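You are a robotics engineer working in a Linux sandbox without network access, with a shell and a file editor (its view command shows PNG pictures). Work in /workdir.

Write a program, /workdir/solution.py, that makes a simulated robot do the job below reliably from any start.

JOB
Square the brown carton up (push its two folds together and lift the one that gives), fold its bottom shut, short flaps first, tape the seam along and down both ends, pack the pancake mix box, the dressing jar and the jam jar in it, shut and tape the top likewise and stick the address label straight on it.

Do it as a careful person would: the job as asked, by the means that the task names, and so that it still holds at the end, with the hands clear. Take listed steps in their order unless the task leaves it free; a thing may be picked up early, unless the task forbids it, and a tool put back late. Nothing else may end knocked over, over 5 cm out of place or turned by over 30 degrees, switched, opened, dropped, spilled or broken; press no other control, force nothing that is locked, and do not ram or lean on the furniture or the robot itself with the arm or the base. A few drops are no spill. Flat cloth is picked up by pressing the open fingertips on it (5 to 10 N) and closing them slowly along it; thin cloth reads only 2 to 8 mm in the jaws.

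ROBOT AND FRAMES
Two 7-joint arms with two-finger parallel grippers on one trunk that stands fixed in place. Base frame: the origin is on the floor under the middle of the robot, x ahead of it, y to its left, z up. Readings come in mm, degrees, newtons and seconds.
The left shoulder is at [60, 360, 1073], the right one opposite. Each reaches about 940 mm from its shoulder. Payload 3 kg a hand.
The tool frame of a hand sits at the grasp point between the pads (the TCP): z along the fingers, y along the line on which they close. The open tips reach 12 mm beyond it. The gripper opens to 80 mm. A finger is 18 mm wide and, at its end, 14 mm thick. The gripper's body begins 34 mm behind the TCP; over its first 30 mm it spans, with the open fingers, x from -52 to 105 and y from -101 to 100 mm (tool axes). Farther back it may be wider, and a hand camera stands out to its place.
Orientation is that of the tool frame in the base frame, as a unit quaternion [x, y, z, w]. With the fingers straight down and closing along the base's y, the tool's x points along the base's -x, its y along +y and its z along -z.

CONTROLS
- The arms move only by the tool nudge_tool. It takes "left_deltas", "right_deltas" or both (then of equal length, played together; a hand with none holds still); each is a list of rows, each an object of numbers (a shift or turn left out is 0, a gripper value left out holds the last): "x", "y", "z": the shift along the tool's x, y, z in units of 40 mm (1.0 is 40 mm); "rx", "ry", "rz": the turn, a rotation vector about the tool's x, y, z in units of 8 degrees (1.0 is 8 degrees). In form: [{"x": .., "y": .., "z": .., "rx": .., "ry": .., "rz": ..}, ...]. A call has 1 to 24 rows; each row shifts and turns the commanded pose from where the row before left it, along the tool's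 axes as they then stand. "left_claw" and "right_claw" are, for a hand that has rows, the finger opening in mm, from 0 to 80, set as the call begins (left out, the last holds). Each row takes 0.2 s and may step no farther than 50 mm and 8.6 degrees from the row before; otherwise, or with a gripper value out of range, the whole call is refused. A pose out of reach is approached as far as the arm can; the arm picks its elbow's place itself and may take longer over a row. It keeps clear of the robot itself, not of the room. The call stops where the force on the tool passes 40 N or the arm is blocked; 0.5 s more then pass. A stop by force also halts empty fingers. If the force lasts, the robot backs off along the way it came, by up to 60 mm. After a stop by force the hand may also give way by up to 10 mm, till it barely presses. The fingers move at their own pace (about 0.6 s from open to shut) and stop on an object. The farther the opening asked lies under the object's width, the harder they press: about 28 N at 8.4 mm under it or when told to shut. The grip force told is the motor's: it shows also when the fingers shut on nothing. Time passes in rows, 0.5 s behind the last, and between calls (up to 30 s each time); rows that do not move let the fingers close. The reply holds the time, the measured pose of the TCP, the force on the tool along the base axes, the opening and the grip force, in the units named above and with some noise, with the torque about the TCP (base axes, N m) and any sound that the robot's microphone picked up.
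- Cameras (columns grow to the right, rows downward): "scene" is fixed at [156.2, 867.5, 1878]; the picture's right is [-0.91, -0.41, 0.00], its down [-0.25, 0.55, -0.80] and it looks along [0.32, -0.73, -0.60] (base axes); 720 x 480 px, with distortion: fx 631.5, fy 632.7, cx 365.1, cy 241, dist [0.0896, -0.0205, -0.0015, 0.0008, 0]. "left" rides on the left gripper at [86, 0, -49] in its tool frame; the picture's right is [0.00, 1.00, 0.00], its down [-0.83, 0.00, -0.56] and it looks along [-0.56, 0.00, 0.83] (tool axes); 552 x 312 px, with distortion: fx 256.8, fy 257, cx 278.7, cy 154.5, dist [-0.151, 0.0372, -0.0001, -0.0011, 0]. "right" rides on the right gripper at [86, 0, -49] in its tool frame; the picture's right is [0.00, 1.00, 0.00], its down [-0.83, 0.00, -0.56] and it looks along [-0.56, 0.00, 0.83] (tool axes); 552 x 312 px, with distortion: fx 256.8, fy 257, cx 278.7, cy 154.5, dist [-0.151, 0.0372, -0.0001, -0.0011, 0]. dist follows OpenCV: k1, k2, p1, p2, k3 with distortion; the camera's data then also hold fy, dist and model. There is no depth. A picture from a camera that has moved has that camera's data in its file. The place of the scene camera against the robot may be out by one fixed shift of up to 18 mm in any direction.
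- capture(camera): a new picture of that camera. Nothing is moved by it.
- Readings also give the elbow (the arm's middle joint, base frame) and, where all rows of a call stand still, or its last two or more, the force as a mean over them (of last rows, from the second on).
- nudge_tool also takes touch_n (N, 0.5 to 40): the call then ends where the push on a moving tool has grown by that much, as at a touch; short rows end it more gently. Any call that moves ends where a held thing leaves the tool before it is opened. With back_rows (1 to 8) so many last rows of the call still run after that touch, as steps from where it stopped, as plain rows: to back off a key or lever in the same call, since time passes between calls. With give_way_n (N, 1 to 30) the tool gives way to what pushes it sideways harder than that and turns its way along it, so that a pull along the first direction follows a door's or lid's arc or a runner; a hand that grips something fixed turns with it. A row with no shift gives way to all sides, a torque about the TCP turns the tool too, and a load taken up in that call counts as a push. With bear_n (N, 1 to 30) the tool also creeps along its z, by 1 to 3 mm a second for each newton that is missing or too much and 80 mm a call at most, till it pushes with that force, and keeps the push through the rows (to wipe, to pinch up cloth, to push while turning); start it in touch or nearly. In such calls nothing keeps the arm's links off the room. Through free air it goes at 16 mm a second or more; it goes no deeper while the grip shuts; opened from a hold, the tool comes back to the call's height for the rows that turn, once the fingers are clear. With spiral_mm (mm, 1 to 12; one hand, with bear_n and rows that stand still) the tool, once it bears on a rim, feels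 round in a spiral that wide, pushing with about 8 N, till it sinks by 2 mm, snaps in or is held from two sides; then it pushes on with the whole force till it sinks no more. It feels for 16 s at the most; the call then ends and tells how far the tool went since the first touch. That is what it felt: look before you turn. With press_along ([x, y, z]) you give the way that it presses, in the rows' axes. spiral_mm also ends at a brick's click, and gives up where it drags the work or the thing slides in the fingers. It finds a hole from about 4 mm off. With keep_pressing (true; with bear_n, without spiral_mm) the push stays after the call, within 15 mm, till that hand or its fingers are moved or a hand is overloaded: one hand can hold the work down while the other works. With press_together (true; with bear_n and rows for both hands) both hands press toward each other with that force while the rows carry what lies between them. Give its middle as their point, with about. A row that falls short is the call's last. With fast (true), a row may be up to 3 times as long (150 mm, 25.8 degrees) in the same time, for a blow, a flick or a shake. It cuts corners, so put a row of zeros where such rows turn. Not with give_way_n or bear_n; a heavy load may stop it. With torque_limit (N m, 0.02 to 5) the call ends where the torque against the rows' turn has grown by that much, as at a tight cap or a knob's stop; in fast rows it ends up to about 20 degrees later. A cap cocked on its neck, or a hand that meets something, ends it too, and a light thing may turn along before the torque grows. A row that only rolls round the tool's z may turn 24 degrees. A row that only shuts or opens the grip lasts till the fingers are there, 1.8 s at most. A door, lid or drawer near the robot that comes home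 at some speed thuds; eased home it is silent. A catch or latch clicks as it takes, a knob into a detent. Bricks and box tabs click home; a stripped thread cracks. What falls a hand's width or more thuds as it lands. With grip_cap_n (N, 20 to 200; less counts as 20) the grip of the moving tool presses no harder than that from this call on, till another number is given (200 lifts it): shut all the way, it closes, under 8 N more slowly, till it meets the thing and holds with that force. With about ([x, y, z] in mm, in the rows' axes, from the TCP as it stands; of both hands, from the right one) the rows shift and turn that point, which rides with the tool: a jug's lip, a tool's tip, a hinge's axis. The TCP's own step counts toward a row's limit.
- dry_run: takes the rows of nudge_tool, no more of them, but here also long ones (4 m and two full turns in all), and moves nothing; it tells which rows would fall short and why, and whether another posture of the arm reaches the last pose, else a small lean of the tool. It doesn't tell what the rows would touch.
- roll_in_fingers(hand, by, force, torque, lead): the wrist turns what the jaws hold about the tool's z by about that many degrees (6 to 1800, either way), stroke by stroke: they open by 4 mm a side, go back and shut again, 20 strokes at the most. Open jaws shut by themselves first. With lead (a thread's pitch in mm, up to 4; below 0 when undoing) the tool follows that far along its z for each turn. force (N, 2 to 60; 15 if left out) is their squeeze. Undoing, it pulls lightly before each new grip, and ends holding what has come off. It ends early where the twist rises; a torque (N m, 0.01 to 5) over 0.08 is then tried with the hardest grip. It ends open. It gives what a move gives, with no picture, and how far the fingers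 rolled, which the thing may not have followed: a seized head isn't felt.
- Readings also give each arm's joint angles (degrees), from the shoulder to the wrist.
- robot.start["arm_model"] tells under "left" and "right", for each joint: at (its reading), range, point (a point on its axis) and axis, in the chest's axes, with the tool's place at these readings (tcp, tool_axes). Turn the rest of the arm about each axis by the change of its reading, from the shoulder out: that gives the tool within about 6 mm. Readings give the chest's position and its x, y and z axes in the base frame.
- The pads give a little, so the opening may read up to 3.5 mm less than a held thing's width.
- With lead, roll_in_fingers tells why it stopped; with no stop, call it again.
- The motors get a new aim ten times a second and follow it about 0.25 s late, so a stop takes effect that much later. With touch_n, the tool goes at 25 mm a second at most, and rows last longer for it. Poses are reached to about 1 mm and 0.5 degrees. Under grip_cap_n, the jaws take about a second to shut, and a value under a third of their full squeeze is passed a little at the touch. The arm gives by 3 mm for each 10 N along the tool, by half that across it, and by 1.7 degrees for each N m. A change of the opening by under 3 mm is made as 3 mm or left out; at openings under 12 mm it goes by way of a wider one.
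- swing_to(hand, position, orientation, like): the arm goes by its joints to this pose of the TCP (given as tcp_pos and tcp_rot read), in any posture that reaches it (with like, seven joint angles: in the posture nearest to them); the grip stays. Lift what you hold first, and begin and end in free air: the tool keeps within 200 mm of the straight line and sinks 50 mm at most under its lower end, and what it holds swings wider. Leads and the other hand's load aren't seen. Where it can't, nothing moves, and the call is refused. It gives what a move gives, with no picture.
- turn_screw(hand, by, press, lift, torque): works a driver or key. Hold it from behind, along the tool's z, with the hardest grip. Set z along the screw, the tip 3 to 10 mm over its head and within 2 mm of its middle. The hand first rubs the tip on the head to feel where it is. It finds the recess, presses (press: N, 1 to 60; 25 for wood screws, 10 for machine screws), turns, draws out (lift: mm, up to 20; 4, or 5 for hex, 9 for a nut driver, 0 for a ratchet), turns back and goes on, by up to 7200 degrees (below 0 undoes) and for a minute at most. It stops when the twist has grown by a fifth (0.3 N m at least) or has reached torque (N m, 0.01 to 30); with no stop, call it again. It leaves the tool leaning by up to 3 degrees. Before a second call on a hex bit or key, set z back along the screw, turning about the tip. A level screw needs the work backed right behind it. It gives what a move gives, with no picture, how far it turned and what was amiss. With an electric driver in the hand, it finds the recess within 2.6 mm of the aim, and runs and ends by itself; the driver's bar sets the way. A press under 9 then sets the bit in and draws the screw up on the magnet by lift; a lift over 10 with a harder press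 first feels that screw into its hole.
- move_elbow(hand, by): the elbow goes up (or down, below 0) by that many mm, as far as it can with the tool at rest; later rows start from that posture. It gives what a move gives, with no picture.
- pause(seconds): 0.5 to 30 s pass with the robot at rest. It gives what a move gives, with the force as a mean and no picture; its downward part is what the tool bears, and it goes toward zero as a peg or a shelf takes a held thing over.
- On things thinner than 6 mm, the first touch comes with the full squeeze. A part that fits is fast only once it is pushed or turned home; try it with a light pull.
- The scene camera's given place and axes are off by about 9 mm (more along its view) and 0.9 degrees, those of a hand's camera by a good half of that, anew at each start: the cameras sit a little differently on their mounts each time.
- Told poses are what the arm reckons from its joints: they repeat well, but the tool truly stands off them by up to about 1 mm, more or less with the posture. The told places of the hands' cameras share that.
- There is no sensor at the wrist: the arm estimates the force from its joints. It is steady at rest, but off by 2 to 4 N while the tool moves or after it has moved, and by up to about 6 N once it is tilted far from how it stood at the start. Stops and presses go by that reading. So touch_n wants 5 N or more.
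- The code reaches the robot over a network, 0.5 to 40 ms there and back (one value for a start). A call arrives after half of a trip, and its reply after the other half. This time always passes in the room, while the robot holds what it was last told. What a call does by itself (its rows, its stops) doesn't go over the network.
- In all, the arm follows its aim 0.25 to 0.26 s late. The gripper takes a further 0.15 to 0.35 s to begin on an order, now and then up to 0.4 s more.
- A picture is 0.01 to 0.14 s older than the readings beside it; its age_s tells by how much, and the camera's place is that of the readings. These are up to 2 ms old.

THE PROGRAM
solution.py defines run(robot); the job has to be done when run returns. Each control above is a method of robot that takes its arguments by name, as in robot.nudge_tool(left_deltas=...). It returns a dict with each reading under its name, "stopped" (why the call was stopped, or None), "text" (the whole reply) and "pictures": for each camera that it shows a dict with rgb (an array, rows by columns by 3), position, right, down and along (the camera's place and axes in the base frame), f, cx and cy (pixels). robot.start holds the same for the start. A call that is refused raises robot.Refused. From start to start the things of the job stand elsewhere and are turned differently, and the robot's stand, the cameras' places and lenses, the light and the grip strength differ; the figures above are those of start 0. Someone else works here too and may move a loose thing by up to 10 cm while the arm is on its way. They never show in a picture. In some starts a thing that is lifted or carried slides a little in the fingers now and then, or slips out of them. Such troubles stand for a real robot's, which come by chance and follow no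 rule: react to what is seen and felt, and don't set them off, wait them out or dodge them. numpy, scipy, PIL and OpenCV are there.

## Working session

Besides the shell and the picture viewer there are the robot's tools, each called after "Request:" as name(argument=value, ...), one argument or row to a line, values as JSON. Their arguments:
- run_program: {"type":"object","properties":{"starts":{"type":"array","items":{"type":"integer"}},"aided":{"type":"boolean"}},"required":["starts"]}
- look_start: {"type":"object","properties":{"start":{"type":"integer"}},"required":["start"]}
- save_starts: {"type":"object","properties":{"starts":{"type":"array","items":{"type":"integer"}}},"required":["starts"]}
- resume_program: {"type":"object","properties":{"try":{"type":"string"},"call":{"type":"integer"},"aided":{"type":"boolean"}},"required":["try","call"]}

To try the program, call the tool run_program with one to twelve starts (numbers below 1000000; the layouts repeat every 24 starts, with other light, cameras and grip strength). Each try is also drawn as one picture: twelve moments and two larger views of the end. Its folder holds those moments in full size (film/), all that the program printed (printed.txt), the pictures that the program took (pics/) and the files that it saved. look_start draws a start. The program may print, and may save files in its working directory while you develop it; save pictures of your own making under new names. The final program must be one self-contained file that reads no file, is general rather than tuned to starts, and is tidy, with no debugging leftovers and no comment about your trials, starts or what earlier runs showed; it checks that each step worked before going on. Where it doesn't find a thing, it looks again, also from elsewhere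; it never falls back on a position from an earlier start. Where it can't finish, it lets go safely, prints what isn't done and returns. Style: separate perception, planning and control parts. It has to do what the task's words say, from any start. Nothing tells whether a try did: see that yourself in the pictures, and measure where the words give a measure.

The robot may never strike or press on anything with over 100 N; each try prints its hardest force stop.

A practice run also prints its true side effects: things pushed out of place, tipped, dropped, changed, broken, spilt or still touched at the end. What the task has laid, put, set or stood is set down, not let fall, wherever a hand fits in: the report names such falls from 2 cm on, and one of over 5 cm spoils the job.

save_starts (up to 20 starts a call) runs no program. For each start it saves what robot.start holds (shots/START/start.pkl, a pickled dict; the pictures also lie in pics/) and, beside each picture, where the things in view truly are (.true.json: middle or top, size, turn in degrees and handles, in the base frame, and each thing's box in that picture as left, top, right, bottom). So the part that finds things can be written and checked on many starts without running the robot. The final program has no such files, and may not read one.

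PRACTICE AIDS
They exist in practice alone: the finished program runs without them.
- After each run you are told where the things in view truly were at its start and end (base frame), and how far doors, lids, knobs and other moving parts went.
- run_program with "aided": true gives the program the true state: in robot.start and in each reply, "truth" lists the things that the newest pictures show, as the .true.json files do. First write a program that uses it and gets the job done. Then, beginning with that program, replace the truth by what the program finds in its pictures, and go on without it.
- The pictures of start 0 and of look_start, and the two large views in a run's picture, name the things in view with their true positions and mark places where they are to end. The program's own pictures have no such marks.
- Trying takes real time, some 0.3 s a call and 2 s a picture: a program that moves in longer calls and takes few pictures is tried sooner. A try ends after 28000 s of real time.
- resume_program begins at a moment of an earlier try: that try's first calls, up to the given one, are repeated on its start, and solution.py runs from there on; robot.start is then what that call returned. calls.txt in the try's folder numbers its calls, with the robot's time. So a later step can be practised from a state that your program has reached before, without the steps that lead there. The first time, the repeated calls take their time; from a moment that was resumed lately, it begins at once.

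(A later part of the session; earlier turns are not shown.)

```bash
cd /workdir; cat src/60_job.py
```

```text
# =============================================================================================
# Control: the job
# =============================================================================================

TRIES = 3


def expect(condition, complaint):
    if not condition:
        raise Trouble(complaint)


def possible(action):
    try:
        action()
    except Trouble:
        return False
    return True


class Job:
    """The steps of the job.  Each looks first, does what is left to do, and checks what came of it."""

    def __init__(self, robot):
        self.body = Body(robot)
        self.room = Room()
        self.mover = Mover(self.body, self.room)
        self.planner = Planner(self.mover.arms, self.room)
        self.eyes = Eyes(self.room)
        self.taken = {}                 # for a hand: what it holds, and where that was taken from with which grasp
        self.holding = False            # whether the left hand holds the flaps shut
        self.gun_home = None
        self.poor_strips = 0            # strips of tape on the seam at hand that have not stuck everywhere
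        self.labelled = False
        self.surveys = itertools.count()

    def steps(self):
        return [('find the things', self.survey), ('square the carton up', self.square_up), ('stand it on its top', self.stand_up),
                ('shut and tape its bottom', self.close), ('put the tape gun aside', self.return_gun), ('turn the carton over', self.turn_over),
                ('open its top out', self.open_out), ('pack the goods', self.pack), ('raise the top flaps', self.gather),
                ('shut and tape its top', self.close), ('put the tape gun back', self.return_gun), ('stick the label on', self.label)]

    def attempt(self, step):
        """Tries a step till it works.  Returns None, or what stood against it."""
        for _ in range(TRIES):
            try:
                return step()
            except Trouble as trouble:
                complaint = str(trouble)
                note('trouble', trouble)
                self.let_go()
                if self.taken:
                    break
        return complaint

    # ---- looking

    def picture(self, hand='right'):
        """A picture, with the balls of the robot that may hide things in it."""
        picture, (middles, radii) = self.body.picture(hand), self.mover.other_arm(hand)
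        fingers = finger_balls(self.body.opening(hand))
        fingers[:, :3] = self.body.pose(hand).outer(fingers[:, :3])
        return dict(picture, hand=hand, hiding=np.vstack([np.column_stack([middles[0], radii]), fingers]))

    def views(self, target, distance, slant, azimuth=None):
        """Pictures of a target from one place after another."""
        self.park('left')
        azimuth = bearing(self.planner.out_from('right', target)) if azimuth is None else azimuth
        for aside, slanting, farther in OTHER_VIEWS:
            pose = viewpoint(target, azimuth + aside, slant + slanting, distance + farther)
            if possible(lambda: self.mover.reach('right', [pose], claw=80)):
                yield self.picture()

    def find(self, name):
        place = self.room.places[name]
        for picture in self.views(place.p + 50 * Z, 290, 8 if self.room.carton.holds(place) else 28):
            if self.eyes.locate(name, picture):
                return self.room.places[name]
        raise Trouble('the %s is not to be seen' % name)

    def inspect(self, expected=None, *others):
        """Looks at the carton, which should be as expected, or else like one of the others.  A lying tube is looked into."""
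        carton = self.room.carton = expected or self.room.carton
        top = max(solid.corners()[:, 2].max() for solid in carton.solids())
        pictures = []
        for picture in (self.views(carton.pose.at(0, 0, 70), 350, 48, carton.floor().yaw) if carton.lies() and carton.skew > 10
                        else self.views(carton.pose.at_height(top - 30).p, 330, 20)):
            pictures = pictures[-1:] + [picture]
            if self.eyes.inspect(pictures, others):
                return self.room.carton
        raise Trouble('the carton is not to be seen')

    def approach(self, name, plan, claw):
        """Takes a hand to the start of the path that plan makes for a thing, till the thing is seen to be still there.

        Returns the hand, its path, and how the thing lies off from where the path was made for."""
        places, hidden = self.room.places, False
        for _ in range(4):
            (hand, path), before = plan(), places[name]
            self.park(OTHER[hand])
            self.mover.reach(hand, path, (name, CARTON) if self.room.carton.holds(path[-1]) else (name,), claw)
            seen = self.eyes.locate(name, self.picture(hand))
            if (seen or hidden) and places[name].distance_to(before) < 16 and places[name].angle_to(before) < 10:
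                places[name] = places[name] if hand == 'right' else before
                return hand, path, places[name] @ before.inverse()
            hidden = self.find(name).distance_to(before) < 5 and not seen
        raise Trouble('the %s does not stay where it was seen' % name)

    def survey(self):
        """Looks round till all things are found, then from all sides to learn how the camera sits."""
        pictures, again = [], next(self.surveys)
        self.room.places.clear()
        self.park('left')

        def look(target, azimuth, slant, distance):
            if possible(lambda: self.mover.reach('right', [viewpoint(target, azimuth + 14 * again, slant - 8 * again, distance)])):
                pictures.append(self.picture())
        for count, (ahead, aside, azimuth) in enumerate(SURVEY_VIEWS, 1):
            look((self.room.places.get(TABLE) or BEFORE_ROBOT).at(ahead, aside, 0), azimuth, 35, 480)
            if count >= 3 and self.eyes.survey(pictures):
                break
        else:
            raise Trouble('not all things are to be seen')
        for azimuth, slant, distance in CALIBRATING_VIEWS:
            look(self.room.carton.pose.p, azimuth, slant, distance)
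        self.eyes.calibrate(pictures)

    # ---- getting clear

    def park(self, hand):
        if self.body.aim[hand].distance_to(PARKS[hand]) > 60 and not (hand == 'left' and self.holding):
            expect(self.mover.park(hand), 'the %s hand finds no way back' % hand)

    def take(self, hand, name, grasp, width, claw):
        """Comes down on a thing and grips it."""
        body = self.body
        body.go(hand, grasp.raised(35), step=20)
        expect(not body.go(hand, grasp, step=5, touch_n=10), 'the fingers met something beside the %s' % name)
        expect(abs(body.grip(hand, claw) - width) < 5, 'the %s is not in the fingers' % name)
        self.taken[hand] = name, self.room.places.pop(name), grasp, width
        self.mover.loads[hand] = load_balls(name, self.taken[hand][1].inverse() @ grasp)

    def release(self, hand, height):
        """Opens a hand; what it held is taken to be under it, at this height."""
        name, place, grasp, width = self.taken.pop(hand)
        place = self.body.pose(hand) @ grasp.inverse() @ place
        self.room.places[name] = Pose.upright(place.p, place.yaw).at_height(height)
        self.mover.loads[hand] = NO_LOAD
        self.body.grip(hand, max(width + 14, 50))

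    def set_down(self, hand, pose):
        name, place, grasp, _ = self.taken[hand]
        self.body.go(hand, pose.at_height(min(self.body.aim[hand].p[2], pose.p[2] + 30)), step=20)
        expect(self.body.go(hand, pose.raised(-9), step=2, touch_n=8), 'there is nothing under the %s' % name)
        self.release(hand, (pose @ grasp.inverse() @ place).p[2])

    def put_back(self, hand):
        _, place, grasp, width = self.taken[hand]
        if abs(self.body.opening(hand) - width) < 8:
            if self.body.aim[hand].distance_to(grasp) > 20:
                self.mover.reach(hand, [grasp.raised(100), grasp], (*self.room.places, CARTON), step=25)
            self.set_down(hand, grasp)
        else:
            self.release(hand, place.p[2])
        self.body.go(hand, self.body.aim[hand].raised(90), step=20)

    def let_go(self):
        """Puts back what the hands hold and takes them clear."""
        body = self.body
        self.holding = False
        body.rest()
        for hand in ('right', 'left'):
            pose = body.aim[hand]
            if hand not in self.taken and pose.p[2] < PARKS[hand].p[2] - 30:
                possible(lambda: body.go(hand, pose.backed(30).raised(15), pose.backed(30).raised(90), claw=max(30, body.opening(hand)), step=10))
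            elif hand in self.taken and pose.distance_to(self.taken[hand][2]) > 20:
                possible(lambda: body.go(hand, pose.at_height(min(pose.p[2] + 130, max(pose.p[2], PARKS[hand].p[2]))), step=10))
        for hand in sorted(HANDS, key=lambda hand: hand in self.taken):
            if hand not in self.taken or possible(lambda: self.put_back(hand)):
                possible(lambda: self.park(hand))

    # ---- the goods

    def loose_goods(self):
        return [name for name in GOODS if name in self.room.places and not self.room.carton.holds(self.room.places[name])]

    def carry(self, name, plan):
        """Takes a good and sets it down at the end of the path that plan makes.  If it slips, it is taken again."""
        body, width = self.body, PANCAKE_SIZE[1] if name == PANCAKE else 2 * JAR_RADIUS
        self.find(name)
        for _ in range(TRIES):
            hand, path, change = self.approach(name, plan, 76)
            try:
                self.take(hand, name, change @ path[1], width, width - 12)
                body.go(hand, body.aim[hand].raised(14), step=5)
                body.go(hand, *path[2:-1], step=25, swivel=6)
                expect(abs(body.opening(hand) - width) < 5, 'the %s has slipped out of the fingers' % name)
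                self.set_down(hand, path[-1])
            except Trouble as trouble:
                note('trouble', trouble)
                self.let_go()
                if name in self.room.places and not self.room.carton.holds(self.find(name)):
                    continue
                return
            body.go(hand, body.aim[hand].at_height(max(pose.p[2] for pose in path)), step=25)
            return
        raise Trouble('the %s cannot be carried' % name)

    def shift(self, wanted, plan, space):
        """Shifts one of the wanted goods as plan says, or else another that keeps the hands from it."""
        planner, places = self.planner, self.room.places

        def choices():
            yield from ((name, functools.partial(plan, name)) for name in wanted)
            for blocked in wanted:
                others = sorted(set(self.loose_goods()) - {blocked}, key=lambda name: places[name].distance_to(places[blocked]))
                for group in [[name] for name in others] + [others]:
                    with self.room.without(group):
                        helps = possible(lambda: plan(blocked))
                    yield from ((name, functools.partial(planner.freeing, name, blocked, space)) for name in group if helps)
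        for name, choice in choices():
            if possible(choice):
                return self.carry(name, choice)
        raise Trouble('the %s cannot be shifted' % wanted[0])

    def clear(self, space):
        """Sets aside the goods that stand in the working space."""
        planner, places = self.planner, self.room.places
        for _ in range(8):
            wanted = [name for name in self.loose_goods() if planner.in_way(name, places[name], space)]
            if not wanted:
                return
            self.shift(sorted(wanted, key=lambda name: -places[name].p[1]), lambda name: planner.clearing(name, space), space)
        raise Trouble('the goods do not get out of the way')

    def pack(self):
        """The pancake box goes in first, since the hand needs the empty carton for it."""
        planner = self.planner
        for _ in range(10):
            waiting = [PANCAKE] if PANCAKE in self.loose_goods() else self.loose_goods()
            if waiting:
                self.inspect()
                ready = next((name for name in waiting if possible(lambda: planner.packing(name))), None)
                if ready:
                    self.carry(ready, lambda: planner.packing(ready))
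                    self.find(ready)
                else:
                    self.shift(waiting, lambda name: planner.fetching(name, NO_LOAD), NO_LOAD)
        expect(not self.loose_goods(), 'not all goods are in the carton')
        for name in GOODS:
            del self.room.places[name]

    # ---- the carton

    def make_room(self):
        """Slides the flat carton to where both hands get at its folds, and clears the table round it."""
        body, planner = self.body, self.planner
        for _ in range(4):
            floor = self.room.carton.floor()
            goal = floor if planner.fold_room(floor) >= 4 else planner.fold_start()
            self.clear(planner.working_space(goal))
            if goal is not floor:
                path = riding(flat_press(floor, 3), [floor, floor.toward(goal, 1.05)])
                self.mover.reach('right', [path[0].raised(60)] + path, (CARTON,), 80)
                body.go('right', path[0].raised(8), step=15)
                body.go('right', path[0], step=2)
                body.go('right', path[1], step=5, swivel=1)
                body.go('right', path[1].raised(60))
            if self.inspect(Carton.lying(goal, 2)).floor().distance_to(floor) < 5 and goal is floor:
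                return
        raise Trouble('the flat carton does not slide')

    def lift_fold(self):
        """Both hands push the folds together and raise the right one, till the walls stand square."""
        body, carton, goal = self.body, self.room.carton, self.planner.fold_goal()
        approach, lift = fold_approach(carton.floor(), carton.skew), fold_lift(carton.floor(), goal, carton.skew)
        after = {'left': fold_release(goal), 'right': fold_arc(goal, 90, 133)}
        for hand in ('right', 'left'):
            self.mover.reach(hand, approach[hand] + lift[hand] + after[hand], (CARTON,), 30)
        self.room.carton = carton.sheared(45)
        body.move({hand: path[1:2] for hand, path in approach.items()}, step=20)
        body.move({hand: path[2:] for hand, path in approach.items()}, step=4)
        body.move({hand: path[:1] for hand, path in lift.items()}, step=2)
        expect(carton.skew > 10 or all(body.force(hand) @ goal.y * SIDES[hand] > 5 for hand in HANDS), 'the fingers have missed the folds')
        body.move(lift, step=5, swivel=2)
        self.room.carton = Carton.lying(goal, 90)
        expect(body.force('right')[2] > 4, 'the fold has not come up')
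        body.go('left', *after['left'][:2], step=3)
        body.go('left', *after['left'][2:])

    def square_up(self):
        """The creases are bent well past square, since they spring back."""
< truncated lines 293-370 >
...f.mover, self.room.carton
        (hold, _), first = short_hold(carton, 90), carton.upper[LEFT]
        if first < 35:
            self.park('right')
            mover.reach('right', [hold.raised(90), hold], (CARTON,), 80)
            body.go('right', hold.raised(65))
            for pose, opening in (short_hold(carton, angle) for angle in (54, 60, 66, 73, 81, 90)):
                body.go('right', pose, claw=opening, step=4)
            self.room.carton = carton.with_flap(FAR, 90).with_flap(NEAR, 90)
        fold, rest = long_folding(carton, 'left', first, max(38, first)), long_folding(carton, 'left', max(38, first), 85)
        above = [fold[0].raised(20).moved(carton.pose.y * 60), fold[0].raised(20), fold[0].raised(9)]
        mover.reach('left', above + fold, (CARTON,), 0, later=rest + [seam_press(carton), side_press(carton)])
        self.press_along('left', above[1:], fold)
        if first < 35:
            body.go('right', hold.backed(25), step=5)
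            body.go('right', hold.backed(150))
        body.go('left', *rest, step=5)
        self.room.carton = self.room.carton.with_flap(LEFT, 85)

    def fold_long_flaps(self):
        """The flaps shut together, so that neither comes down on the other's fingertips.  The left hand ends astride the seam."""
        self.fold_left_flap()
        body, carton = self.body, self.room.carton
        fold, together = long_folding(carton, 'right', carton.upper[RIGHT], 55), {hand: long_folding(carton, hand, 55, 90) for hand in HANDS}
        above = [fold[0].raised(40), fold[0].raised(9)]
        self.mover.reach('right', above + fold + together['right'], (CARTON,), 0)
        self.press_along('right', above, fold)
        body.go('left', *long_folding(carton, 'left', 85, 55), step=5)
        body.move(together, step=5)
        body.go('left', seam_press(carton), claw=30, step=3, swivel=4)
        body.go('right', together['right'][-1].raised(12), step=4)
        body.go('right', together['right'][-1].backed(110))
        self.holding = True
        expect(self.inspect(carton.changed(upper=SHUT, skew=np.clip(carton.skew, 87.8, 92.2))).upper == SHUT, 'the flaps are not shut')

    def hold_seam(self):
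        press = seam_press(self.room.carton)
        self.park('right')
        self.mover.reach('left', [press.raised(70), press], (CARTON,), 30, later=[side_press(self.room.carton)])
        expect(not self.body.go('left', press.raised(24), step=5, touch_n=12), 'the flaps are not shut')
        self.body.go('left', press, step=2)
        self.holding = True

    def close(self):
        self.stage_gun()
        carton = self.room.carton
        if self.inspect(carton, carton.changed(upper=SPRUNG, taped=False)).upper == SHUT:
            self.hold_seam()
        else:
            self.centre()
            self.fold_short_flaps()
            self.centre()
            self.fold_long_flaps()
        self.tape()

    def tip(self):
        """Both hands squeeze the carton between its long walls and give it a quarter turn."""
        body, carton, site = self.body, self.room.carton, self.planner.site()
        down, inward, turning, outward, up = parts = quarter_turn(carton, site)
        self.mover.reach_both({hand: [pose for paths in parts for pose in paths[hand]] for hand in HANDS}, (CARTON,), {'left': 0, 'right': 80})
        body.move(down, step=20)
        body.move(inward, step=2)
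        expect((body.force('left') - body.force('right')) @ carton.pose.y > 14, 'the fingers have missed the walls')
        body.move(turning, step=7, swivel=3)
        body.move(outward, step=3)
        body.move(up)
        self.inspect(tipped(carton, site), carton)

    def turn_over(self):
        carton = self.room.carton
        self.inspect(carton, *([] if carton.lower == SHUT else [tipped(carton, self.planner.site())]))
        for _ in range(4):
            if self.room.carton.lower != SHUT:
                self.clear(self.planner.working_space())
                self.tip()
        expect(self.room.carton.lower == SHUT, 'the carton does not turn over')

    def push_flaps(self, above, pairs):
        """Both hands come down beside two opposite flaps and push them at once, so that the carton stays put."""
        paths = by_hand(pairs)
        self.mover.reach_both({hand: [path[0].raised(above)] + path for hand, path in paths.items()}, (CARTON,),
                              dict.fromkeys(HANDS, 50))
        self.body.move(paths, step=8)
        self.body.move({hand: [path[-1].raised(above)] for hand, path in paths.items()})

    def open_out(self):
        """Sets the goods ready, then bends the long flaps far out to let the hand in."""
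        planner = self.planner
        self.centre()
        space = planner.working_space()
        for name in GOODS * 2:
            place, fetch = self.room.places[name], functools.partial(planner.fetching, space=space)
            if not planner.takeable(name, place, 6) or not planner.packable(name, place, 4) and possible(lambda: fetch(name)):
                self.shift([name], fetch, space)
        self.clear(space)
        self.inspect()
        self.centre()
        carton = self.room.carton
        self.push_flaps(50, [long_spread(carton, angle) for angle in np.r_[span(14, -135, 10), -135, -135, span(-120, -30, 15)]])
        carton = self.inspect(carton.with_flap(LEFT, -68).with_flap(RIGHT, -68))
        expect(max(carton.upper[LEFT], carton.upper[RIGHT]) < -55, 'the long flaps are not open wide')

    def gather(self):
        carton = self.inspect()
        first = min(carton.upper[LEFT], carton.upper[RIGHT]) - 12
        pairs = [long_gather(carton, angle) for angle in np.r_[span(first, 18, 10), span(8, -22, 10)]]
        beside = {hand: pose.moved(carton.pose.y * SIDES[hand] * 22) for hand, pose in pairs[0].items()}
        self.push_flaps(70, [beside] + pairs)
        carton = self.inspect(carton.with_flap(LEFT, -6).with_flap(RIGHT, -6))
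        expect(min(carton.upper[LEFT], carton.upper[RIGHT]) > -18, 'the long flaps have not come up')

    # ---- taping

    def slide_gun(self, way):
        """Slides the gun by its knob along the way, or a part of it.  Where the knob is out of reach, the fingertips press on the roll."""
        body, start = self.body, self.room.places[GUN]
        path, pinched = self.planner.gun_dragging(way)
        self.park('left')
        self.mover.reach('right', path, (GUN,), 50 if pinched else 18)
        if self.eyes.locate(GUN, self.picture()) and self.room.places[GUN].distance_to(start) > 12:
            return
        self.gun_home = self.gun_home or start
        self.press_along('right', path[1:2], [path[2]] * 2)
        if not pinched or abs(body.grip('right', KNOB_WIDTH - 9) - KNOB_WIDTH) < 4:
            body.go('right', *path[3:-1], step=6 if pinched else 3, swivel=3)
            self.room.places[GUN] = path[-2] @ path[2].inverse() @ start
        else:
            note('knob', body.opening('right'))
        if pinched:
            body.grip('right', 50)
        body.go('right', body.aim['right'].raised(50), step=15)

    def stage_gun(self):
        """Slides the gun to where its handle can be taken."""
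        for _ in range(7):
            self.find(GUN)
            if self.planner.gun_ready():
                return
            self.slide_gun(self.planner.gun_fetching())
        raise Trouble('the tape gun does not come within reach')

    def take_gun(self):
        """Returns how the gun lies in the fingers when they have just shut on it."""
        places = self.room.places
        self.stage_gun()
        self.approach(GUN, lambda: ('right', [(places[GUN] @ GUN_HOLD).raised(by) for by in (90, 0, 110)]), 50)
        self.gun_home, grip = self.gun_home or places[GUN], places[GUN] @ GUN_HOLD
        self.take('right', GUN, grip, HANDLE_WIDTH, 0)
        seat = self.eyes.gun_seat(self.picture())
        snap(self, 'seat')
        self.body.go('right', grip.raised(14), step=5)
        self.body.go('right', grip.raised(100), step=20)
        return seat

    def bring_gun(self):
        """Brings the gun to the far end of the carton, anew if it slips.  Returns how far it has sunk out of the fingers."""
        lid = self.room.carton.lid()
        far, top, near, cut = taping(lid)
        above, start = far[0].moved(lid.x * 28 + Z * 100), far[0].moved(lid.x * 15)
        for tolerance in (5, 5, 7, 10):
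            seat = self.take_gun()
            if abs(self.body.opening('right') - HANDLE_WIDTH) < 5:
                self.mover.reach('right', [above, start] + far + top[:5], (CARTON,), step=25, later=top[5:] + near + cut)
                self.body.go('right', start, step=10)
                at_grip, at_roller = self.eyes.gun_seat(self.picture()) - seat
                note('sunk', (round(at_grip, 1), round(at_roller, 1), seat))
                snap(self, 'start')
                if abs(self.body.opening('right') - HANDLE_WIDTH) < 5 and abs(at_grip) < 8 and abs(at_roller - at_grip) < tolerance:
                    return (at_grip + at_roller) / 2
                self.body.go('right', above, step=20)
            self.put_back('right')
        raise Trouble('the tape gun does not stay in the fingers')

    def return_gun(self):
        places = self.room.places
        for count in range(7):
            if self.find(GUN).distance_to(self.gun_home) < 20 + 3 * count and places[GUN].angle_to(self.gun_home) < 12 + 1.5 * count:
                return
            self.slide_gun(self.planner.gun_returning(self.gun_home))
        raise Trouble('the tape gun does not go back to its place')

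    def roll_tape(self, far, top, near):
        """Runs the roller over the carton.  Returns whether tape was heard to rip off the roll all the way, unbroken."""
        body, carton = self.body, self.room.carton
        ahead, aside = carton.pose.x, side_press(carton)
        body.hear()
        self.press_along('right', [far[0].moved(ahead * 12)], far[:3], step=3)
        first = body.hear()
        body.go('right', *far[3:], step=3)
        body.go('right', *top[:5], step=4)
        body.go('left', body.aim['left'].raised(19), step=5)
        body.go('left', body.aim['left'].moved(carton.pose.y * 40 + Z * 30), aside.raised(39), claw=40)
        self.press_along('left', [aside.raised(18)], [aside] * 2)
        body.go('right', *top[5:], step=5, swivel=2)
        body.go('right', *near[:-2], step=3, swivel=3)
        middle = body.hear()
        body.go('right', *near[-2:], step=3)
        last = body.hear()
        note('rips', [''.join(w[0] for w in part) for part in (first, middle, last)])
        return 'rip' in first and middle.count('rip') >= 11 and 'snap' not in middle and 'rip' in last

    def cut_tape(self, cut):
        """Turns the blade to the near end and creeps on till the tape snaps.  Returns whether it did."""
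        body, box = self.body, self.room.carton.pose
        body.go('right', *cut, step=6, swivel=3)
        for ahead in range(8, 30, 2):
            if 'snap' in body.sounds:
                break
            body.go('right', cut[-1].moved(box.x * ahead), step=2)
        note('cut', (ahead, body.sounds))
        body.go('right', cut[-1].moved(-box.x * 25), step=5)
        body.go('right', cut[-1].moved(-box.x * 25 - box.y * 170).at_height(1080), step=20)
        return 'snap' in body.hear()

    def tape(self):
        """Lays one strip.  After a strip that has not stuck everywhere, the next is pressed on harder."""
        body, lid = self.body, self.room.carton.lid()
        *tracks, cut = taping(lid, self.bring_gun(), 1.5 * self.poor_strips)
        stuck = self.roll_tape(*tracks)
        carton = self.room.carton = self.room.carton.changed(taped=True)
        snap(self, 'near')
        severed = self.cut_tape(cut)
        body.go('left', body.aim['left'].moved(lid.y * 30 + Z * 60))
        self.holding = False
        self.park('left')
        self.put_back('right')
        self.poor_strips = 0 if stuck else self.poor_strips + 1
        expect(stuck and severed, 'the tape has not stuck all along the seam and down both ends')
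        expect(self.inspect(carton, carton.changed(upper=SPRUNG, taped=False)).taped, 'the tape does not hold')

    # ---- labelling

    def find_label(self):
        """Where the label lies on the lid, in the lid's frame; or None."""
        lid = self.inspect().lid()
        for picture in itertools.islice(self.views(lid.p, 260, 15), 3):
            place = self.eyes.seek_label(picture)
            if place:
                return lid.inverse() @ place
        return None

    def lay_label(self):
        body, lid = self.body, self.room.carton.lid()
        self.find(FEEDER)
        _, peel, change = self.approach(FEEDER, self.planner.peeling, 50)
        path = label_laying(lid, np.sign(peel[0].x @ self.room.places[FEEDER].y))
        body.go('right', change @ peel[1], step=5)
        body.grip('right', 0)
        body.go('right', *(change @ pose for pose in peel[2:]), step=5)
        self.mover.loads['right'] = LABEL_BALLS
        try:
            self.mover.reach('right', path, (CARTON,), step=15)
        finally:
            self.mover.loads['right'] = NO_LOAD
        snap(self, 'over')
        body.go('right', *path[1:], step=4)
        self.labelled = True
        pin, away = label_pin(lid, 5), label_pin(lid, -50).moved(lid.y * 50)
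        self.mover.reach('left', [away, pin], (CARTON,), 0)
        self.press_along('left', [label_pin(lid, -25), label_pin(lid, -12)], [pin] * 2)
        snap(self, 'pinned')
        body.go('right', path[-1].raised(4), claw=12)
        body.rest(1)
        body.go('right', path[-1].raised(4).backed(40), step=3)
        body.go('right', path[-1].raised(70).backed(60), step=10)
        snap(self, 'left')
        body.go('left', label_pin(lid, -25), away, step=10)
        self.park('left')

    def press_label(self):
        lid, stops = self.room.carton.lid(), span(48, -48, 16)
        self.mover.reach('right', [label_dab(lid, stops[0], -50), label_dab(lid, stops[-1], 0)], (CARTON,), 24)
        for along in stops:
            self.press_along('right', [label_dab(lid, along, -8)], [label_dab(lid, along, depth) for depth in (5, 5, -8)])
        self.body.go('right', label_dab(lid, stops[-1], -80))

    def label(self):
        self.inspect()
        if not self.labelled:
            self.lay_label()
        self.press_label()
        place = self.find_label()
        note('label', place and (place.p, place.yaw))
        self.labelled = place is not None
        expect(self.labelled, 'the label is not on the carton')
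        expect(abs(wrap(place.yaw, 180)) < 10, 'the label is askew')


def run(robot):
    job = Job(robot)
    steps = job.steps()
    for done, (_, step) in enumerate(steps):
        complaint = job.attempt(step)
        if complaint:
            print('Stopped because %s.  Not done: %s.' % (complaint, '; '.join(task for task, _ in steps[done:])))
            return
    job.let_go()
```

```bash
cd /workdir; sed -n 290,372p src/60_job.py; cat src/45_choices.py
```

```text
    def square_up(self):
        """The creases are bent well past square, since they spring back."""
        body = self.body
        if self.room.carton.skew > 10:
            self.inspect()
        if self.room.carton.skew < 10:
            self.make_room()
        if self.room.carton.skew < 75:
            self.lift_fold()
        else:
            touch = fold_arc(self.room.carton.floor(), self.room.carton.skew, 133)
            self.mover.reach('right', [touch[0].raised(60)] + touch, (CARTON,), 30)
            body.go('right', touch[0].raised(10), step=10)
        floor = self.room.carton.floor()
        body.go('right', *fold_arc(floor, self.room.carton.skew, 133), step=4)
        body.rest(6)
        back = fold_arc(floor, 130, 92)
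        body.go('right', *back, step=5)
        body.go('right', back[-1].moved(30 * Z - 8 * floor.y))
        expect(abs(self.inspect(Carton.lying(floor, 90)).skew - 90) < 7, 'the carton is not square')

    def stand_up(self):
        body, carton = self.body, self.room.carton
        if carton.stands():
            self.inspect()
            return
        poses = standing_up(carton, self.planner.site())
        paths = ([pinch.moved(carton.pose.z * 45)] + riding(pinch, [carton.pose] + poses)
                 for pinch in (flap_pinch(carton, aside, camera) for aside in (20, 40, 60) for camera in (1, -1)))
        path = self.planner.best(paths, CARTON, hand='left')
        self.park('right')
        self.mover.reach('left', path, (CARTON,), 30)
        body.go('left', path[1], step=8)
        expect(1 < body.grip('left', 0) < 7, 'the flap is not in the fingers')
        body.go('left', *path[2:-1], step=15, swivel=4)
        body.go('left', path[-1], step=2)
        expect(body.opening('left') > 1, 'the carton has slipped out of the fingers')
        self.room.carton = carton.changed(pose=poses[-1].raised(1.5))
        body.grip('left', 30)
        body.go('left', path[-1].raised(60))
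        self.inspect()

    def press_along(self, hand, above, path, step=5):
        """Comes down on the first pose of a path and follows it."""
        self.body.go(hand, *above, step=10)
        self.body.go(hand, path[0], step=2)
        self.body.go(hand, *path[1:], step=step)

    def ride_flap(self, above, path):
        self.mover.reach('right', above + path, (CARTON,), 0)
        self.press_along('right', above, path)

    def centre(self):
        """Slides the standing carton to its site, if it has wandered off and has a flap up to take it by."""
        body = self.body
        for _ in range(3):
            carton = self.room.carton
            goal = self.planner.site().at_height(carton.pose.p[2])
            if np.all(np.abs(goal.inner(carton.pose.p)) < (10, 18, 1)) and goal.angle_to(carton.pose) < 3.5 or abs(carton.upper[RIGHT]) > 25:
                return
            path = self.planner.best((flap_slide(carton, goal, camera) for camera in (1, -1)), CARTON)
            self.mover.reach('right', path, (CARTON,), 30)
            body.go('right', path[1], step=8)
            expect(1 < body.grip('right', 0) < 7, 'the flap is not in the fingers')
            body.go('right', *path[2:], step=5, swivel=2)
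            body.grip('right', 30)
            body.go('right', path[-1].backed(50))
            self.inspect(carton.changed(pose=goal))

    def fold_short_flaps(self):
        for wall in (FAR, NEAR):
            if self.room.carton.upper[wall] < 35:
                above, fold, leaving = short_folding(self.room.carton, wall)
                self.ride_flap(above, fold)
                self.body.go('right', *leaving, step=8)
                expect(self.inspect(self.room.carton.with_flap(wall, 55)).upper[wall] > 35, 'a short flap has not folded')

    def fold_left_flap(self):
        """The right hand holds the short flaps down till the left flap lies over them."""
        body, mover, carton = self.body, self.mover, self.room.carton
        (hold, _), first = short_hold(carton, 90), carton.upper[LEFT]
        if first < 35:
# =============================================================================================
# Planning: where to work and how to take things
# =============================================================================================

BEST_SITE = vec(648, -215, 0)          # where both hands reach all of the carton best
FOLD_OFFSET = (-20, -110, 0)           # where the carton is squared up, from there
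PARKS = {'left': Pose((400, 230, 1100), DOWN), 'right': Pose((430, -520, 1100), DOWN)}
UPRIGHT_REACH, KNOB_REACH = 790, 900   # from the shoulder: with the fingers straight down, and to the gun's knob
OUTLINES = {name: np.vstack([solid.surface(30) for solid in SHAPES[name]]) for name in (*GOODS, GUN)}
PACKING_LEANS = {PANCAKE: 15, DRESSING: -14, JAM: -14}
SHIFTING_LEANS = (0, -14, 14, -28, 28)
CARRYING_HEIGHTS = (16, JAR_HEIGHT + 14, 2 * ON_BOTTOM + FLAP + 14)
SLOTS = {PANCAKE: 0, DRESSING: 60, JAM: -60}      # along the carton


def hand_balls(poses, opening=0):
    balls = np.vstack([HAND_BALLS, finger_balls(opening)])
    return np.vstack([np.column_stack([pose.outer(balls[:, :3]), balls[:, 3]]) for pose in poses])


GRIPPING_BALLS = np.vstack([(*GUN_GRIP, 0), hand_balls([GUN_HOLD, GUN_HOLD.raised(60)], 50)])      # in the gun's frame


def ball_room(balls, solids):
    return float(clearance(balls[:, :3], solids, balls[:, 3]))


def hand_room(poses, solids, opening=0):
    return ball_room(hand_balls(poses, opening), solids)


def gap(name, place, solids):
    return float(clearance(place.outer(OUTLINES[name]), solids))


class Slides:
    """The easiest ways by which the gun slides and turns, on a grid of places round the one it has."""

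    STEPS, HALF = vec(10, 10, 8), np.array((36, 36, 16))

    def __init__(self, start, solids, toll):
        """toll tells for places of the gun's knob how much they are to be avoided."""
        self.start, self.knob, shape = start, start.outer(GUN_HUB), 2 * self.HALF + 1
        self.changes = (np.indices(shape).reshape(3, -1).T - self.HALF) * self.STEPS
        self.gaps = self.measure(solids)
        tolls = 1 + (np.maximum(16 - self.gaps, 0) / 4) ** 3 + toll(self.knob + self.changes * (1, 1, 0))
        tolls[(np.abs(self.changes) == self.HALF * self.STEPS).any(axis=1)] = 1e4
        moves = np.array([move for move in itertools.product((-1, 0, 1), repeat=3) if any(move)])
        lengths = np.linalg.norm(moves * self.STEPS * (1, 1, 2), axis=1)
        graph = sparse.spdiags(np.outer(lengths, tolls), moves @ (shape[1] * shape[2], shape[2], 1), len(tolls), len(tolls))
        self.costs, self.previous = sparse.csgraph.dijkstra(graph.tocsr(), indices=len(tolls) // 2, return_predecessors=True)

    def measure(self, solids):
        """The gun's distance to the solids at each place, read from a map with 2 mm to the pixel."""
        free = np.ones((600, 600), np.uint8)
        for corners in (solid.corners() - self.knob for solid in solids):
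            if corners[:, 2].min() < 10:
                cv2.fillConvexPoly(free, cv2.convexHull(np.rint(corners[:, 1::-1] / 2 + 300).astype(np.int32)), 0)
        distances, layers = 2 * cv2.distanceTransform(free, cv2.DIST_L2, 5) - 2, []
        for change in self.changes[:2 * self.HALF[2] + 1]:
            pixels = np.rint((shifted(self.start, change, self.knob).outer(OUTLINES[GUN]) - self.knob)[:, :2] / 2 + 300).astype(int)
            layers.append(np.min([distances[i:i + 361:5, j:j + 361:5] for i, j in np.unique(pixels, axis=0)], axis=0))
        return np.stack(layers, axis=-1).ravel()

    def place(self, cell):
        return shifted(self.start, self.changes[cell], self.knob)

    def carried(self, points, cells):
        """Where points of the gun are at each of these places."""
        changes, points = self.changes[cells], self.start.outer(points) - self.knob
        angles = np.radians(changes[:, 2, None, None])
        return (points * (1, 1, 0) * np.cos(angles) + np.cross(Z, points) * np.sin(angles) + points * Z
                + self.knob + (changes * (1, 1, 0))[:, None])

    def nearest(self, place):
        change = (*(place.outer(GUN_HUB) - self.knob)[:2], wrap(place.yaw - self.start.yaw))
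        return np.linalg.norm(self.changes - change, axis=1).argmin()

    def way(self, cell):
        """The places on the way to one of the grid, with the corners rounded."""
        cells = [cell]
        while self.previous[cells[-1]] >= 0:
            cells.append(self.previous[cells[-1]])
        changes = self.changes[cells[::-1]]
        changes[1:-1] = (changes[:-2] + changes[1:-1] + changes[2:]) / 3
        return [shifted(self.start, change, self.knob) for change in (*changes[:-1:2], changes[-1])]


class Planner:
    """Chooses places and grasps that suit the room and the arms."""

    def __init__(self, arms, room):
        self.arms, self.room = arms, room

    def on_table(self, points):
        """How far inside the table's edges the outermost of these points is."""
        inside = vec(TABLE_DEPTH, TABLE_WIDTH) / 2 - np.abs(self.room.places[TABLE].inner(points)[..., :2])
        return inside.min(axis=(-2, -1))

    def out_from(self, hand, point):
        return (point - self.arms[hand].shoulder) * (1, 1, 0)

    def best(self, paths, *handled, hand='right', opening=0, enough=Routes.GOOD + 4):
        """The path that the arm can follow best."""
        solids, best = self.room.solids(*handled), (0, None)
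        for path in paths:
            rating = self.arms[hand].best_rating(path, solids, finger_balls(opening))
            if rating > best[0]:
                best = rating, path
            if rating >= enough:
                break
        if best[1] is None:
            raise Trouble('the %s hand cannot reach there' % hand)
        return best[1]

    @staticmethod
    def slide(name, start, goal, solids):
        """The places through which a thing slides to a goal without meeting these solids, or None."""
        least = min(10, *(gap(name, place, solids) - 2 for place in (start, goal)))
        middle, across = start.toward(goal, 0.5), np.cross(Z, unit(goal.p - start.p + 1e-6 * X))
        for bend in (0, -20, 20, -40, 40, -70, 70):
            way = between(start, middle.moved(across * bend), 4)[:-1] + between(middle.moved(across * bend), goal, 4)
            if clearance(np.vstack([place.outer(OUTLINES[name]) for place in way]), solids) >= least:
                return way
        return None

    # ---- the places of the carton

    def site(self):
        """Where the carton is to stand: as near the best place as the table allows."""
        table = self.room.places[TABLE]
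        corners = block((-LENGTH / 2, LENGTH / 2), (-WIDTH / 2, WIDTH / 2), (0, 0)).corners()
        site = Pose(BEST_SITE).at_height(table.p[2])
        return site.moved(table.x * max(0, -TABLE_DEPTH / 2 - table.inner(site.outer(corners))[:, 0].min()))

    def fold_goal(self):
        site = self.site()
        goal = site @ Pose(FOLD_OFFSET)
        return goal.moved(self.room.places[TABLE].x * max(0, 10 - self.on_table(goal.outer([(-40, -105, 0), (-40, 105, 0)]))))

    def fold_room(self, floor):
        """How much room the hands have at the folds of the flat carton; below 0 it cannot be squared there."""
        poses = fold_grip(floor, 2, -7, -7)
        fixed = self.obstacles(CARTON, *GOODS)
        return min(hand_room(poses.values(), fixed, 30) - 5,
                   830 - np.linalg.norm(self.out_from('left', poses['left'].p)),
                   self.on_table(floor.outer([(0, -LENGTH / 2, 0), (0, LENGTH / 2, 0)])) - 25,
                   25 - abs(floor.yaw))

    def fold_start(self):
        """Where to slide the flat carton so that both hands get at its folds."""
        now, goal = self.room.carton.floor(), self.fold_goal()
        fixed = self.room.solids(CARTON, TABLE, *GOODS)
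        outline = now.inner(np.vstack([solid.surface(60) for solid in self.room.carton.solids()]))
        places = [Pose.upright(goal.at(ahead, aside, 0), yaw) for ahead in range(-30, 91, 15) for aside in range(50, 231, 15)
                  for yaw in np.clip(now.yaw + vec(0, -10, 10, -20), -15, 15)]
        places.sort(key=lambda place: 2 * (place.p - goal.p) @ goal.y + place.distance_to(now) + 3 * place.angle_to(now))
        least = min(5, clearance(now.outer(outline), fixed) - 1)
        for place in places:
            if self.fold_room(place) >= 12 and all(clearance(pose.outer(outline), fixed) >= least for pose in between(now, place)):
                return place
        raise Trouble('there is no room to square the carton up')

    def working_space(self, flat=None):
        """Balls that fill what the carton and the hands sweep low over the table; flat is where the flat carton is slid."""
        site, now = self.site(), self.room.carton
        standing, upright = Carton(site.raised(ON_FLAPS)), Carton(site.raised(ON_BOTTOM))
        cartons, poses = [now] + [upright.changed(upper=(angle, 0, angle, 0)) for angle in (-100, -135)], []
        if flat is not None:
            goal = self.fold_goal()
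            cartons += [Carton.lying(pose, 2) for pose in between(now.floor(), flat, 4)]
            cartons += [Carton.lying(pose, skew) for pose, skew in zip(between(flat, goal, 3), (20, 40, 65, 90))]
            cartons += [Carton(pose) for pose in standing_up(cartons[-1], site)[::2]]
            poses += fold_approach(flat)['left'] + fold_lift(flat, goal)['left'][::2] + fold_release(goal)
        if flat is not None or now.pose.p[2] > upright.pose.p[2] + 20:
            cartons += [Carton(site.moved(site.x * ahead).raised(ON_BOTTOM), lower=SHUT) for ahead in (-30, 30)]
            for stage in (standing if flat is not None else now, tipped(standing, site)):
                poses += [pose for paths in quarter_turn(stage, site) for pose in paths['left']]
        poses += [long_spread(upright, angle)['left'] for angle in (-100, -135)]
        poses += taping(standing.lid())[0][:2]
        points = np.vstack([solid.surface(40) for carton in cartons for solid in carton.solids()])
        balls = np.vstack([hand_balls(poses, 30), np.column_stack([points, np.full(len(points), 6.0)])])
        return balls[balls[:, 2] - balls[:, 3] < site.p[2] + JAR_HEIGHT + 25]

    # ---- the goods

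    def reaches(self, hand, pose, spare=0):
        """Whether a grasp is within the arm's reach, which grows as the hand leans toward its shoulder."""
        outward = self.out_from(hand, pose.p)
        return np.linalg.norm(outward) + spare < UPRIGHT_REACH + 165 * (pose.z @ unit(outward))

    def grasps(self, hand, name, place, leans, solids, spare=0, along=0):
        """The grasps of a good at a place that are within reach and clear of these solids, with so much to spare."""
        inward = bearing(-self.out_from(hand, place.p))
        sides = [place.yaw, place.yaw + 180] if name == PANCAKE else [inward + by for by in range(-180, 180, 20)]
        sides.sort(key=lambda side: abs(wrap(side - inward)))
        for lean, side in itertools.product(leans, sides):
            grasp = good_grasp(name, place.moved(place.x * along), heading(side), lean)
            if self.reaches(hand, grasp, spare) and hand_room([grasp, grasp.raised(40), grasp.raised(90)], solids, 76) > 2 + spare / 2:
                yield grasp

    def any_grasps(self, name, solids):
        """The hands and grasps for shifting a good.  The pancake box is taken off its middle only if need be."""
        for offsets in ((0,), (-20, 20), (-32, 32)) if name == PANCAKE else ((0,),):
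            found = [(hand, grasp) for lean in SHIFTING_LEANS for hand in ('right', 'left') for along in offsets
                     for grasp in self.grasps(hand, name, self.room.places[name], [lean], solids, along=along)]
            if found:
                break
        return found

    def obstacles(self, *but):
        return [solid for solid in self.room.solids(*but) if not solid.support]

    def in_way(self, name, place, space, margin=6):
        return ball_room(space, [solid.placed(place) for solid in SHAPES[name]]) < margin

    def at_its_turn(self, name):
        """What will stand round a good when it is to be packed."""
        carton = self.room.carton if self.room.carton.lower == SHUT else Carton(self.site().raised(ON_BOTTOM), lower=SHUT)
        if carton.upper[LEFT] > -30:
            carton = carton.changed(upper=(-68, 0, -68, 0))
        return self.obstacles(CARTON, *GOODS[:GOODS.index(name) + 1]) + carton.solids()

    def packable(self, name, place, spare=0):
        """Whether the right hand will be able to take a good at this place as it has to for packing."""
        return any(self.grasps('right', name, place, [PACKING_LEANS[name]], self.at_its_turn(name), spare))

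    def takeable(self, name, place, spare=0):
        """Whether a hand will be able to take a good at this place in some way."""
        solids = self.at_its_turn(name)
        return any(any(self.grasps(hand, name, place, SHIFTING_LEANS, solids, spare)) for hand in HANDS)

    def spare_places(self, name):
        """Free places on the table for a good, the nearest first.  The right side is needed till the carton is upright."""
        table, now = self.room.places[TABLE], self.room.places[name]
        others = self.obstacles(name)
        spots = np.array([table.at(x, y, 0) for x in np.arange(-TABLE_DEPTH / 2, TABLE_DEPTH / 2, 15)
                          for y in np.arange(-TABLE_WIDTH / 4, TABLE_WIDTH / 2, 15)])
        spots = spots[(clearance(spots[:, None] + 8 * Z, others) > 45) & ((spots[:, 1] > BEST_SITE[1]) | (self.room.carton.lower == SHUT))]
        places = [Pose.upright(spot, now.yaw + by) for spot in spots for by in ((0, -30, 30, -60, 60, 90) if name == PANCAKE else (0,))]
        places.sort(key=lambda place: place.distance_to(now) + abs(wrap(place.yaw - now.yaw)))
        return (place for place in places if self.on_table(place.outer(OUTLINES[name])) > 10 and gap(name, place, others) > 24)

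    def shifting(self, name, *wishes):
        """The hand and path that take a good to the nearest place that meets the first wish that can be met.

        The path begins above the good, goes down to it and ends with the good set down."""
        now, solids = self.room.places[name], self.obstacles(name)
        grasps = self.any_grasps(name, solids)
        for wish in wishes if grasps else ():
            tried = []
            for place in self.spare_places(name):
                if len(tried) > 30 or any(place.distance_to(old) + place.angle_to(old) < 25 for old in tried) or not wish(place):
                    continue
                tried.append(place)
                ways = (self.slide(name, now.raised(height), place.raised(height), solids) for height in CARRYING_HEIGHTS)
                way = next(filter(None, ways), None)
                for hand, grasp in grasps if way else ():
                    path = [grasp.raised(90)] + riding(grasp, [now] + way + [place])
                    if (self.reaches(hand, path[-1]) and hand_room(path[1:] + [path[-1].raised(45)], solids, 66) > 2
                            and hand_room(path[2:-1], self.room.carton.solids(), 66) > 8
                            and self.arms[hand].best_rating(path, self.room.solids(name), finger_balls(70)) > 4):
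                        return hand, path
        raise Trouble('the %s cannot be set aside' % name)

    def clearing(self, name, space):
        """The shift that takes a good out of the working space, if possible to where it can be packed from."""
        def aside(place):
            return not self.in_way(name, place, space, 16)

        return self.shifting(name, lambda place: aside(place) and self.packable(name, place, 8),
                             lambda place: aside(place) and self.takeable(name, place, 8), aside)

    def fetching(self, name, space):
        """The shift that takes a good to where it can be packed from."""
        now = self.room.places[name]
        return self.shifting(name, lambda place: place.distance_to(now) > 20 and not self.in_way(name, place, space)
                             and self.packable(name, place, 14))

    def freeing(self, name, blocked, space):
        """The shift that takes a good away from another one, which the hands do not get at."""
        near = [solid.placed(self.room.places[blocked]) for solid in SHAPES[blocked]]
        least = gap(name, self.room.places[name], near) + 45
        return self.shifting(name, lambda place: gap(name, place, near) > least and not self.in_way(name, place, space))

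    def packing(self, name):
        """The path that puts a good in the open carton.

        The pancake box goes in the middle, where the hand's body just fits lengthwise; it passes the flaps askew."""
        box = self.room.carton.pose
        slot = box @ Pose((SLOTS[name], 0, 2 * CARD - ON_BOTTOM))
        sides = [box.y, -box.y] if name == PANCAKE else [-box.x * np.sign(SLOTS[name])]
        rim = box.at(0, 0, LONG_HINGE)[2]
        clear = rim + FLAP + 12 + (PANCAKE_SIZE[2] if name == PANCAKE else JAR_HEIGHT)

        def paths():
            lean, others = PACKING_LEANS[name], self.obstacles(name)
            for grasp in self.grasps('right', name, self.room.places[name], [lean], others):
                for side, askew in itertools.product(sides, (35, -35) if name == PANCAKE else (0,)):
                    put, entry = (good_grasp(name, slot, turn(Z, by) @ side, lean) for by in (0, askew))
                    lowering = [entry.at_height(rim + 25), put.at_height(rim + 5), put]
                    for crossing in crossings(grasp.at_height(clear), entry.at_height(clear)):
                        yield [grasp.raised(90), grasp] + crossing + lowering
        return 'right', self.best(paths(), name, CARTON, opening=70)

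    # ---- the tape gun

    def grip_room(self, balls):
        """How much room the hand has at the gun's handle, from where GRIPPING_BALLS are; below 0 it cannot take the gun."""
        spare = UPRIGHT_REACH - 2 - np.linalg.norm((balls[..., 0, :] - self.arms['right'].shoulder)[..., :2], axis=-1)
        return np.minimum(spare, clearance(balls, self.obstacles(GUN), GRIPPING_BALLS[:, 3]) - 2)

    def gun_ready(self):
        return self.grip_room(self.room.places[GUN].outer(GRIPPING_BALLS[:, :3])) >= 0

    def gun_slides(self):
        def toll(knobs):
            beyond = np.linalg.norm((knobs - self.arms['right'].shoulder)[:, :2], axis=1) - KNOB_REACH + 20
            return np.maximum(beyond, 0) / 10 + np.maximum(110 - self.on_table(knobs[:, None]), 0)
        return Slides(self.room.places[GUN], self.obstacles(GUN), toll)

    def gun_returning(self, home):
        slides = self.gun_slides()
        way = slides.way(slides.nearest(home))
        return way[:max(1, len(way) - 1)] + [home]

    def gun_fetching(self):
        """The gun's slide to a near place with room to take it by the handle."""
        slides, arm = self.gun_slides(), self.arms['right']
        cells = np.flatnonzero((slides.costs < 2500) & (slides.gaps > 3) & (slides.costs > 0))
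        cells = cells[np.linalg.norm(self.out_from('right', slides.carried([GUN_GRIP], cells)[:, 0]), axis=1) < UPRIGHT_REACH]
        cells = cells[np.argsort(slides.costs[cells])[:6000]]
        room = np.minimum(self.grip_room(slides.carried(GRIPPING_BALLS[:, :3], cells)), slides.gaps[cells])
        order, failed = np.argsort(slides.costs[cells] + 30 * np.maximum(14 - room, 0)), []
        for cell in cells[order][room[order] > 3]:
            if len(failed) < 20 and slides.changes[cell, 2] not in failed:
                grip, way = slides.place(cell) @ GUN_HOLD, slides.way(cell)
                if arm.best_rating([grip.raised(90), grip], self.room.solids(GUN), finger_balls(50)) > 4 and any(self.gun_holds(way[-2:], 0)):
                    return way
                failed.append(slides.changes[cell, 2])
        raise Trouble('there is no room to take the tape gun')

    def gun_holds(self, way, short):
        """The hand's paths that take the gun along a way: high above it, just above it, on it all the way, and up."""
        far = max(way, key=lambda place: np.linalg.norm(self.out_from('right', place.outer(GUN_HUB))))
        outward, fixed = bearing(self.out_from('right', far.outer(GUN_HUB))), self.obstacles(GUN)
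        for lean, aside in itertools.product((22, 32, 41, 49, 10), (0, -15, 15, -30, 30, -50, 50)):
            path = riding(hub_hold(far, outward + aside, lean, short), [far] + way)[1:]
            if all(self.reaches('right', pose) for pose in path) and hand_room(path + [path[0].raised(30), path[-1].raised(30)], fixed, 50) > 4:
                yield [path[0].raised(130), path[0].raised(12)] + path + [path[-1].raised(50)]

    def gun_dragging(self, way):
        """The path that takes the gun as far along a way as one hold does, and whether that is a pinch of its knob."""
        for short, count in itertools.product((0, 24, 34, 43), range(len(way), 1, -1)):
            length = way[0].distance_to(way[count - 1]) + way[0].angle_to(way[count - 1])
            if (count == len(way) or length > 20) and (not short or count == 2 or length < 60):
                try:
                    return self.best(self.gun_holds(way[:count], short), GUN, opening=50, enough=8), not short
                except Trouble:
                    continue
        raise Trouble('the right hand cannot slide the tape gun')

    # ---- the label

    def peeling(self):
        """The path that peels the label off, with the camera on a side that also suits the laying."""
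        feeder, lid = self.room.places[FEEDER], self.room.carton.lid()
        arm, solids = self.arms['right'], self.room.solids(FEEDER, CARTON)
        camera = max((-1, 1), key=lambda camera: min(arm.best_rating(path, solids, finger_balls(0))
                                                     for path in (label_peeling(feeder, camera), label_laying(lid, camera))))
        return 'right', label_peeling(feeder, camera)
```

```bash
cd /workdir; cut -c1-220 runs/083_start21/log.txt | tail -40; ls runs/083_start21
```

```text
== 0 survey 0 call 0
  survey 3 True  leaf 83/104 labe 66/84 tape 147/188 panc 67/72 dres 26/30 jam  26/30 cart 593/784
    1 t37 7  all 2419/2930 mount [-6.  -0.2 -5.2] [-0.4 -0.3  0.2] tabl [ 791.3 -330.5] -0 leaf [955.8 -96.5] -0 labe [ 650.4 -653.7] -26 tape [ 940.4 -538.7] 92 panc [695.2  42.5] -90 dres [814.9  79.6] 0 jam  [772.9 -7
== 1 square_up 37 call 15
    2 t43 r   panc 36/36 [695.   43.4] -90 err(-1.0 0.4 0.2)  
    3 t47 r   panc 36/36 [694.6  44. ] -90 err(-1.4 1.0 0.1)  
    4 t66 r   jam  17/17 [773.1 -72.2] 0 err(-0.9 0.8 0.0)  
    5 t70 r   jam  17/17 [773.1 -71.4] 0 err(-0.9 1.6 0.0)  
    6 t98   cart 242/300 [ 666.7 -250. ] 17.4  2.0 err[-1.4 -0.4 -0.3] true  skew 2.0  
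    7 t100   cart 244/299 [ 666.9 -250.3] 17.3  2.0 err[-1.2 -0.7 -0.3] true  skew 2.0  
    8 t110 state [ -5. -37.  23. 147.  15.  69.   8.] [ -4.  45. -13.  82.  20.  61.  48.]
  TROUBLE the left hand finds no way there [('square_up', 2223), ('lift_fold', 2203), ('reach', 1877)]
    9 t124   cart 242/300 [ 666.6 -250.2] 17.4  2.0 err[-1.4 -0.7 -0.3] true  skew 2.0  
   10 t133 state [ -5. -37.  23. 147.  14.  69.   8.] [ -2.  45. -16.  82.  22.  62.  47.]
  TROUBLE the left hand finds no way there [('square_up', 2223), ('lift_fold', 2203), ('reach', 1877)]
   11 t146   cart 241/300 [ 666.8 -250.2] 17.4  2.0 err[-1.3 -0.6 -0.3] true  skew 2.0  
   12 t156 state [ -5. -37.  23. 147.  14.  69.   8.] [ -1.  46. -18.  81.  23.  62.  46.]
  TROUBLE the left hand finds no way there [('square_up', 2223), ('lift_fold', 2203), ('reach', 1877)]
FAIL the left hand finds no way there
 t165 L [ 400.   230.2 1099.9] F[ 1.7 -3.   0.1] w29.9 R [ 432.7 -519.7 1103.6] F[ 0.7 -0.9  0.4] w29.6
calls.txt
film
film.png
log.txt
look001.pkl
look002.pkl
look003.pkl
look004.pkl
look005.pkl
look006.pkl
look007.pkl
look008.pkl
look009.pkl
look010.pkl
look011.pkl
look012.pkl
pics
printed.txt
solution.py
```

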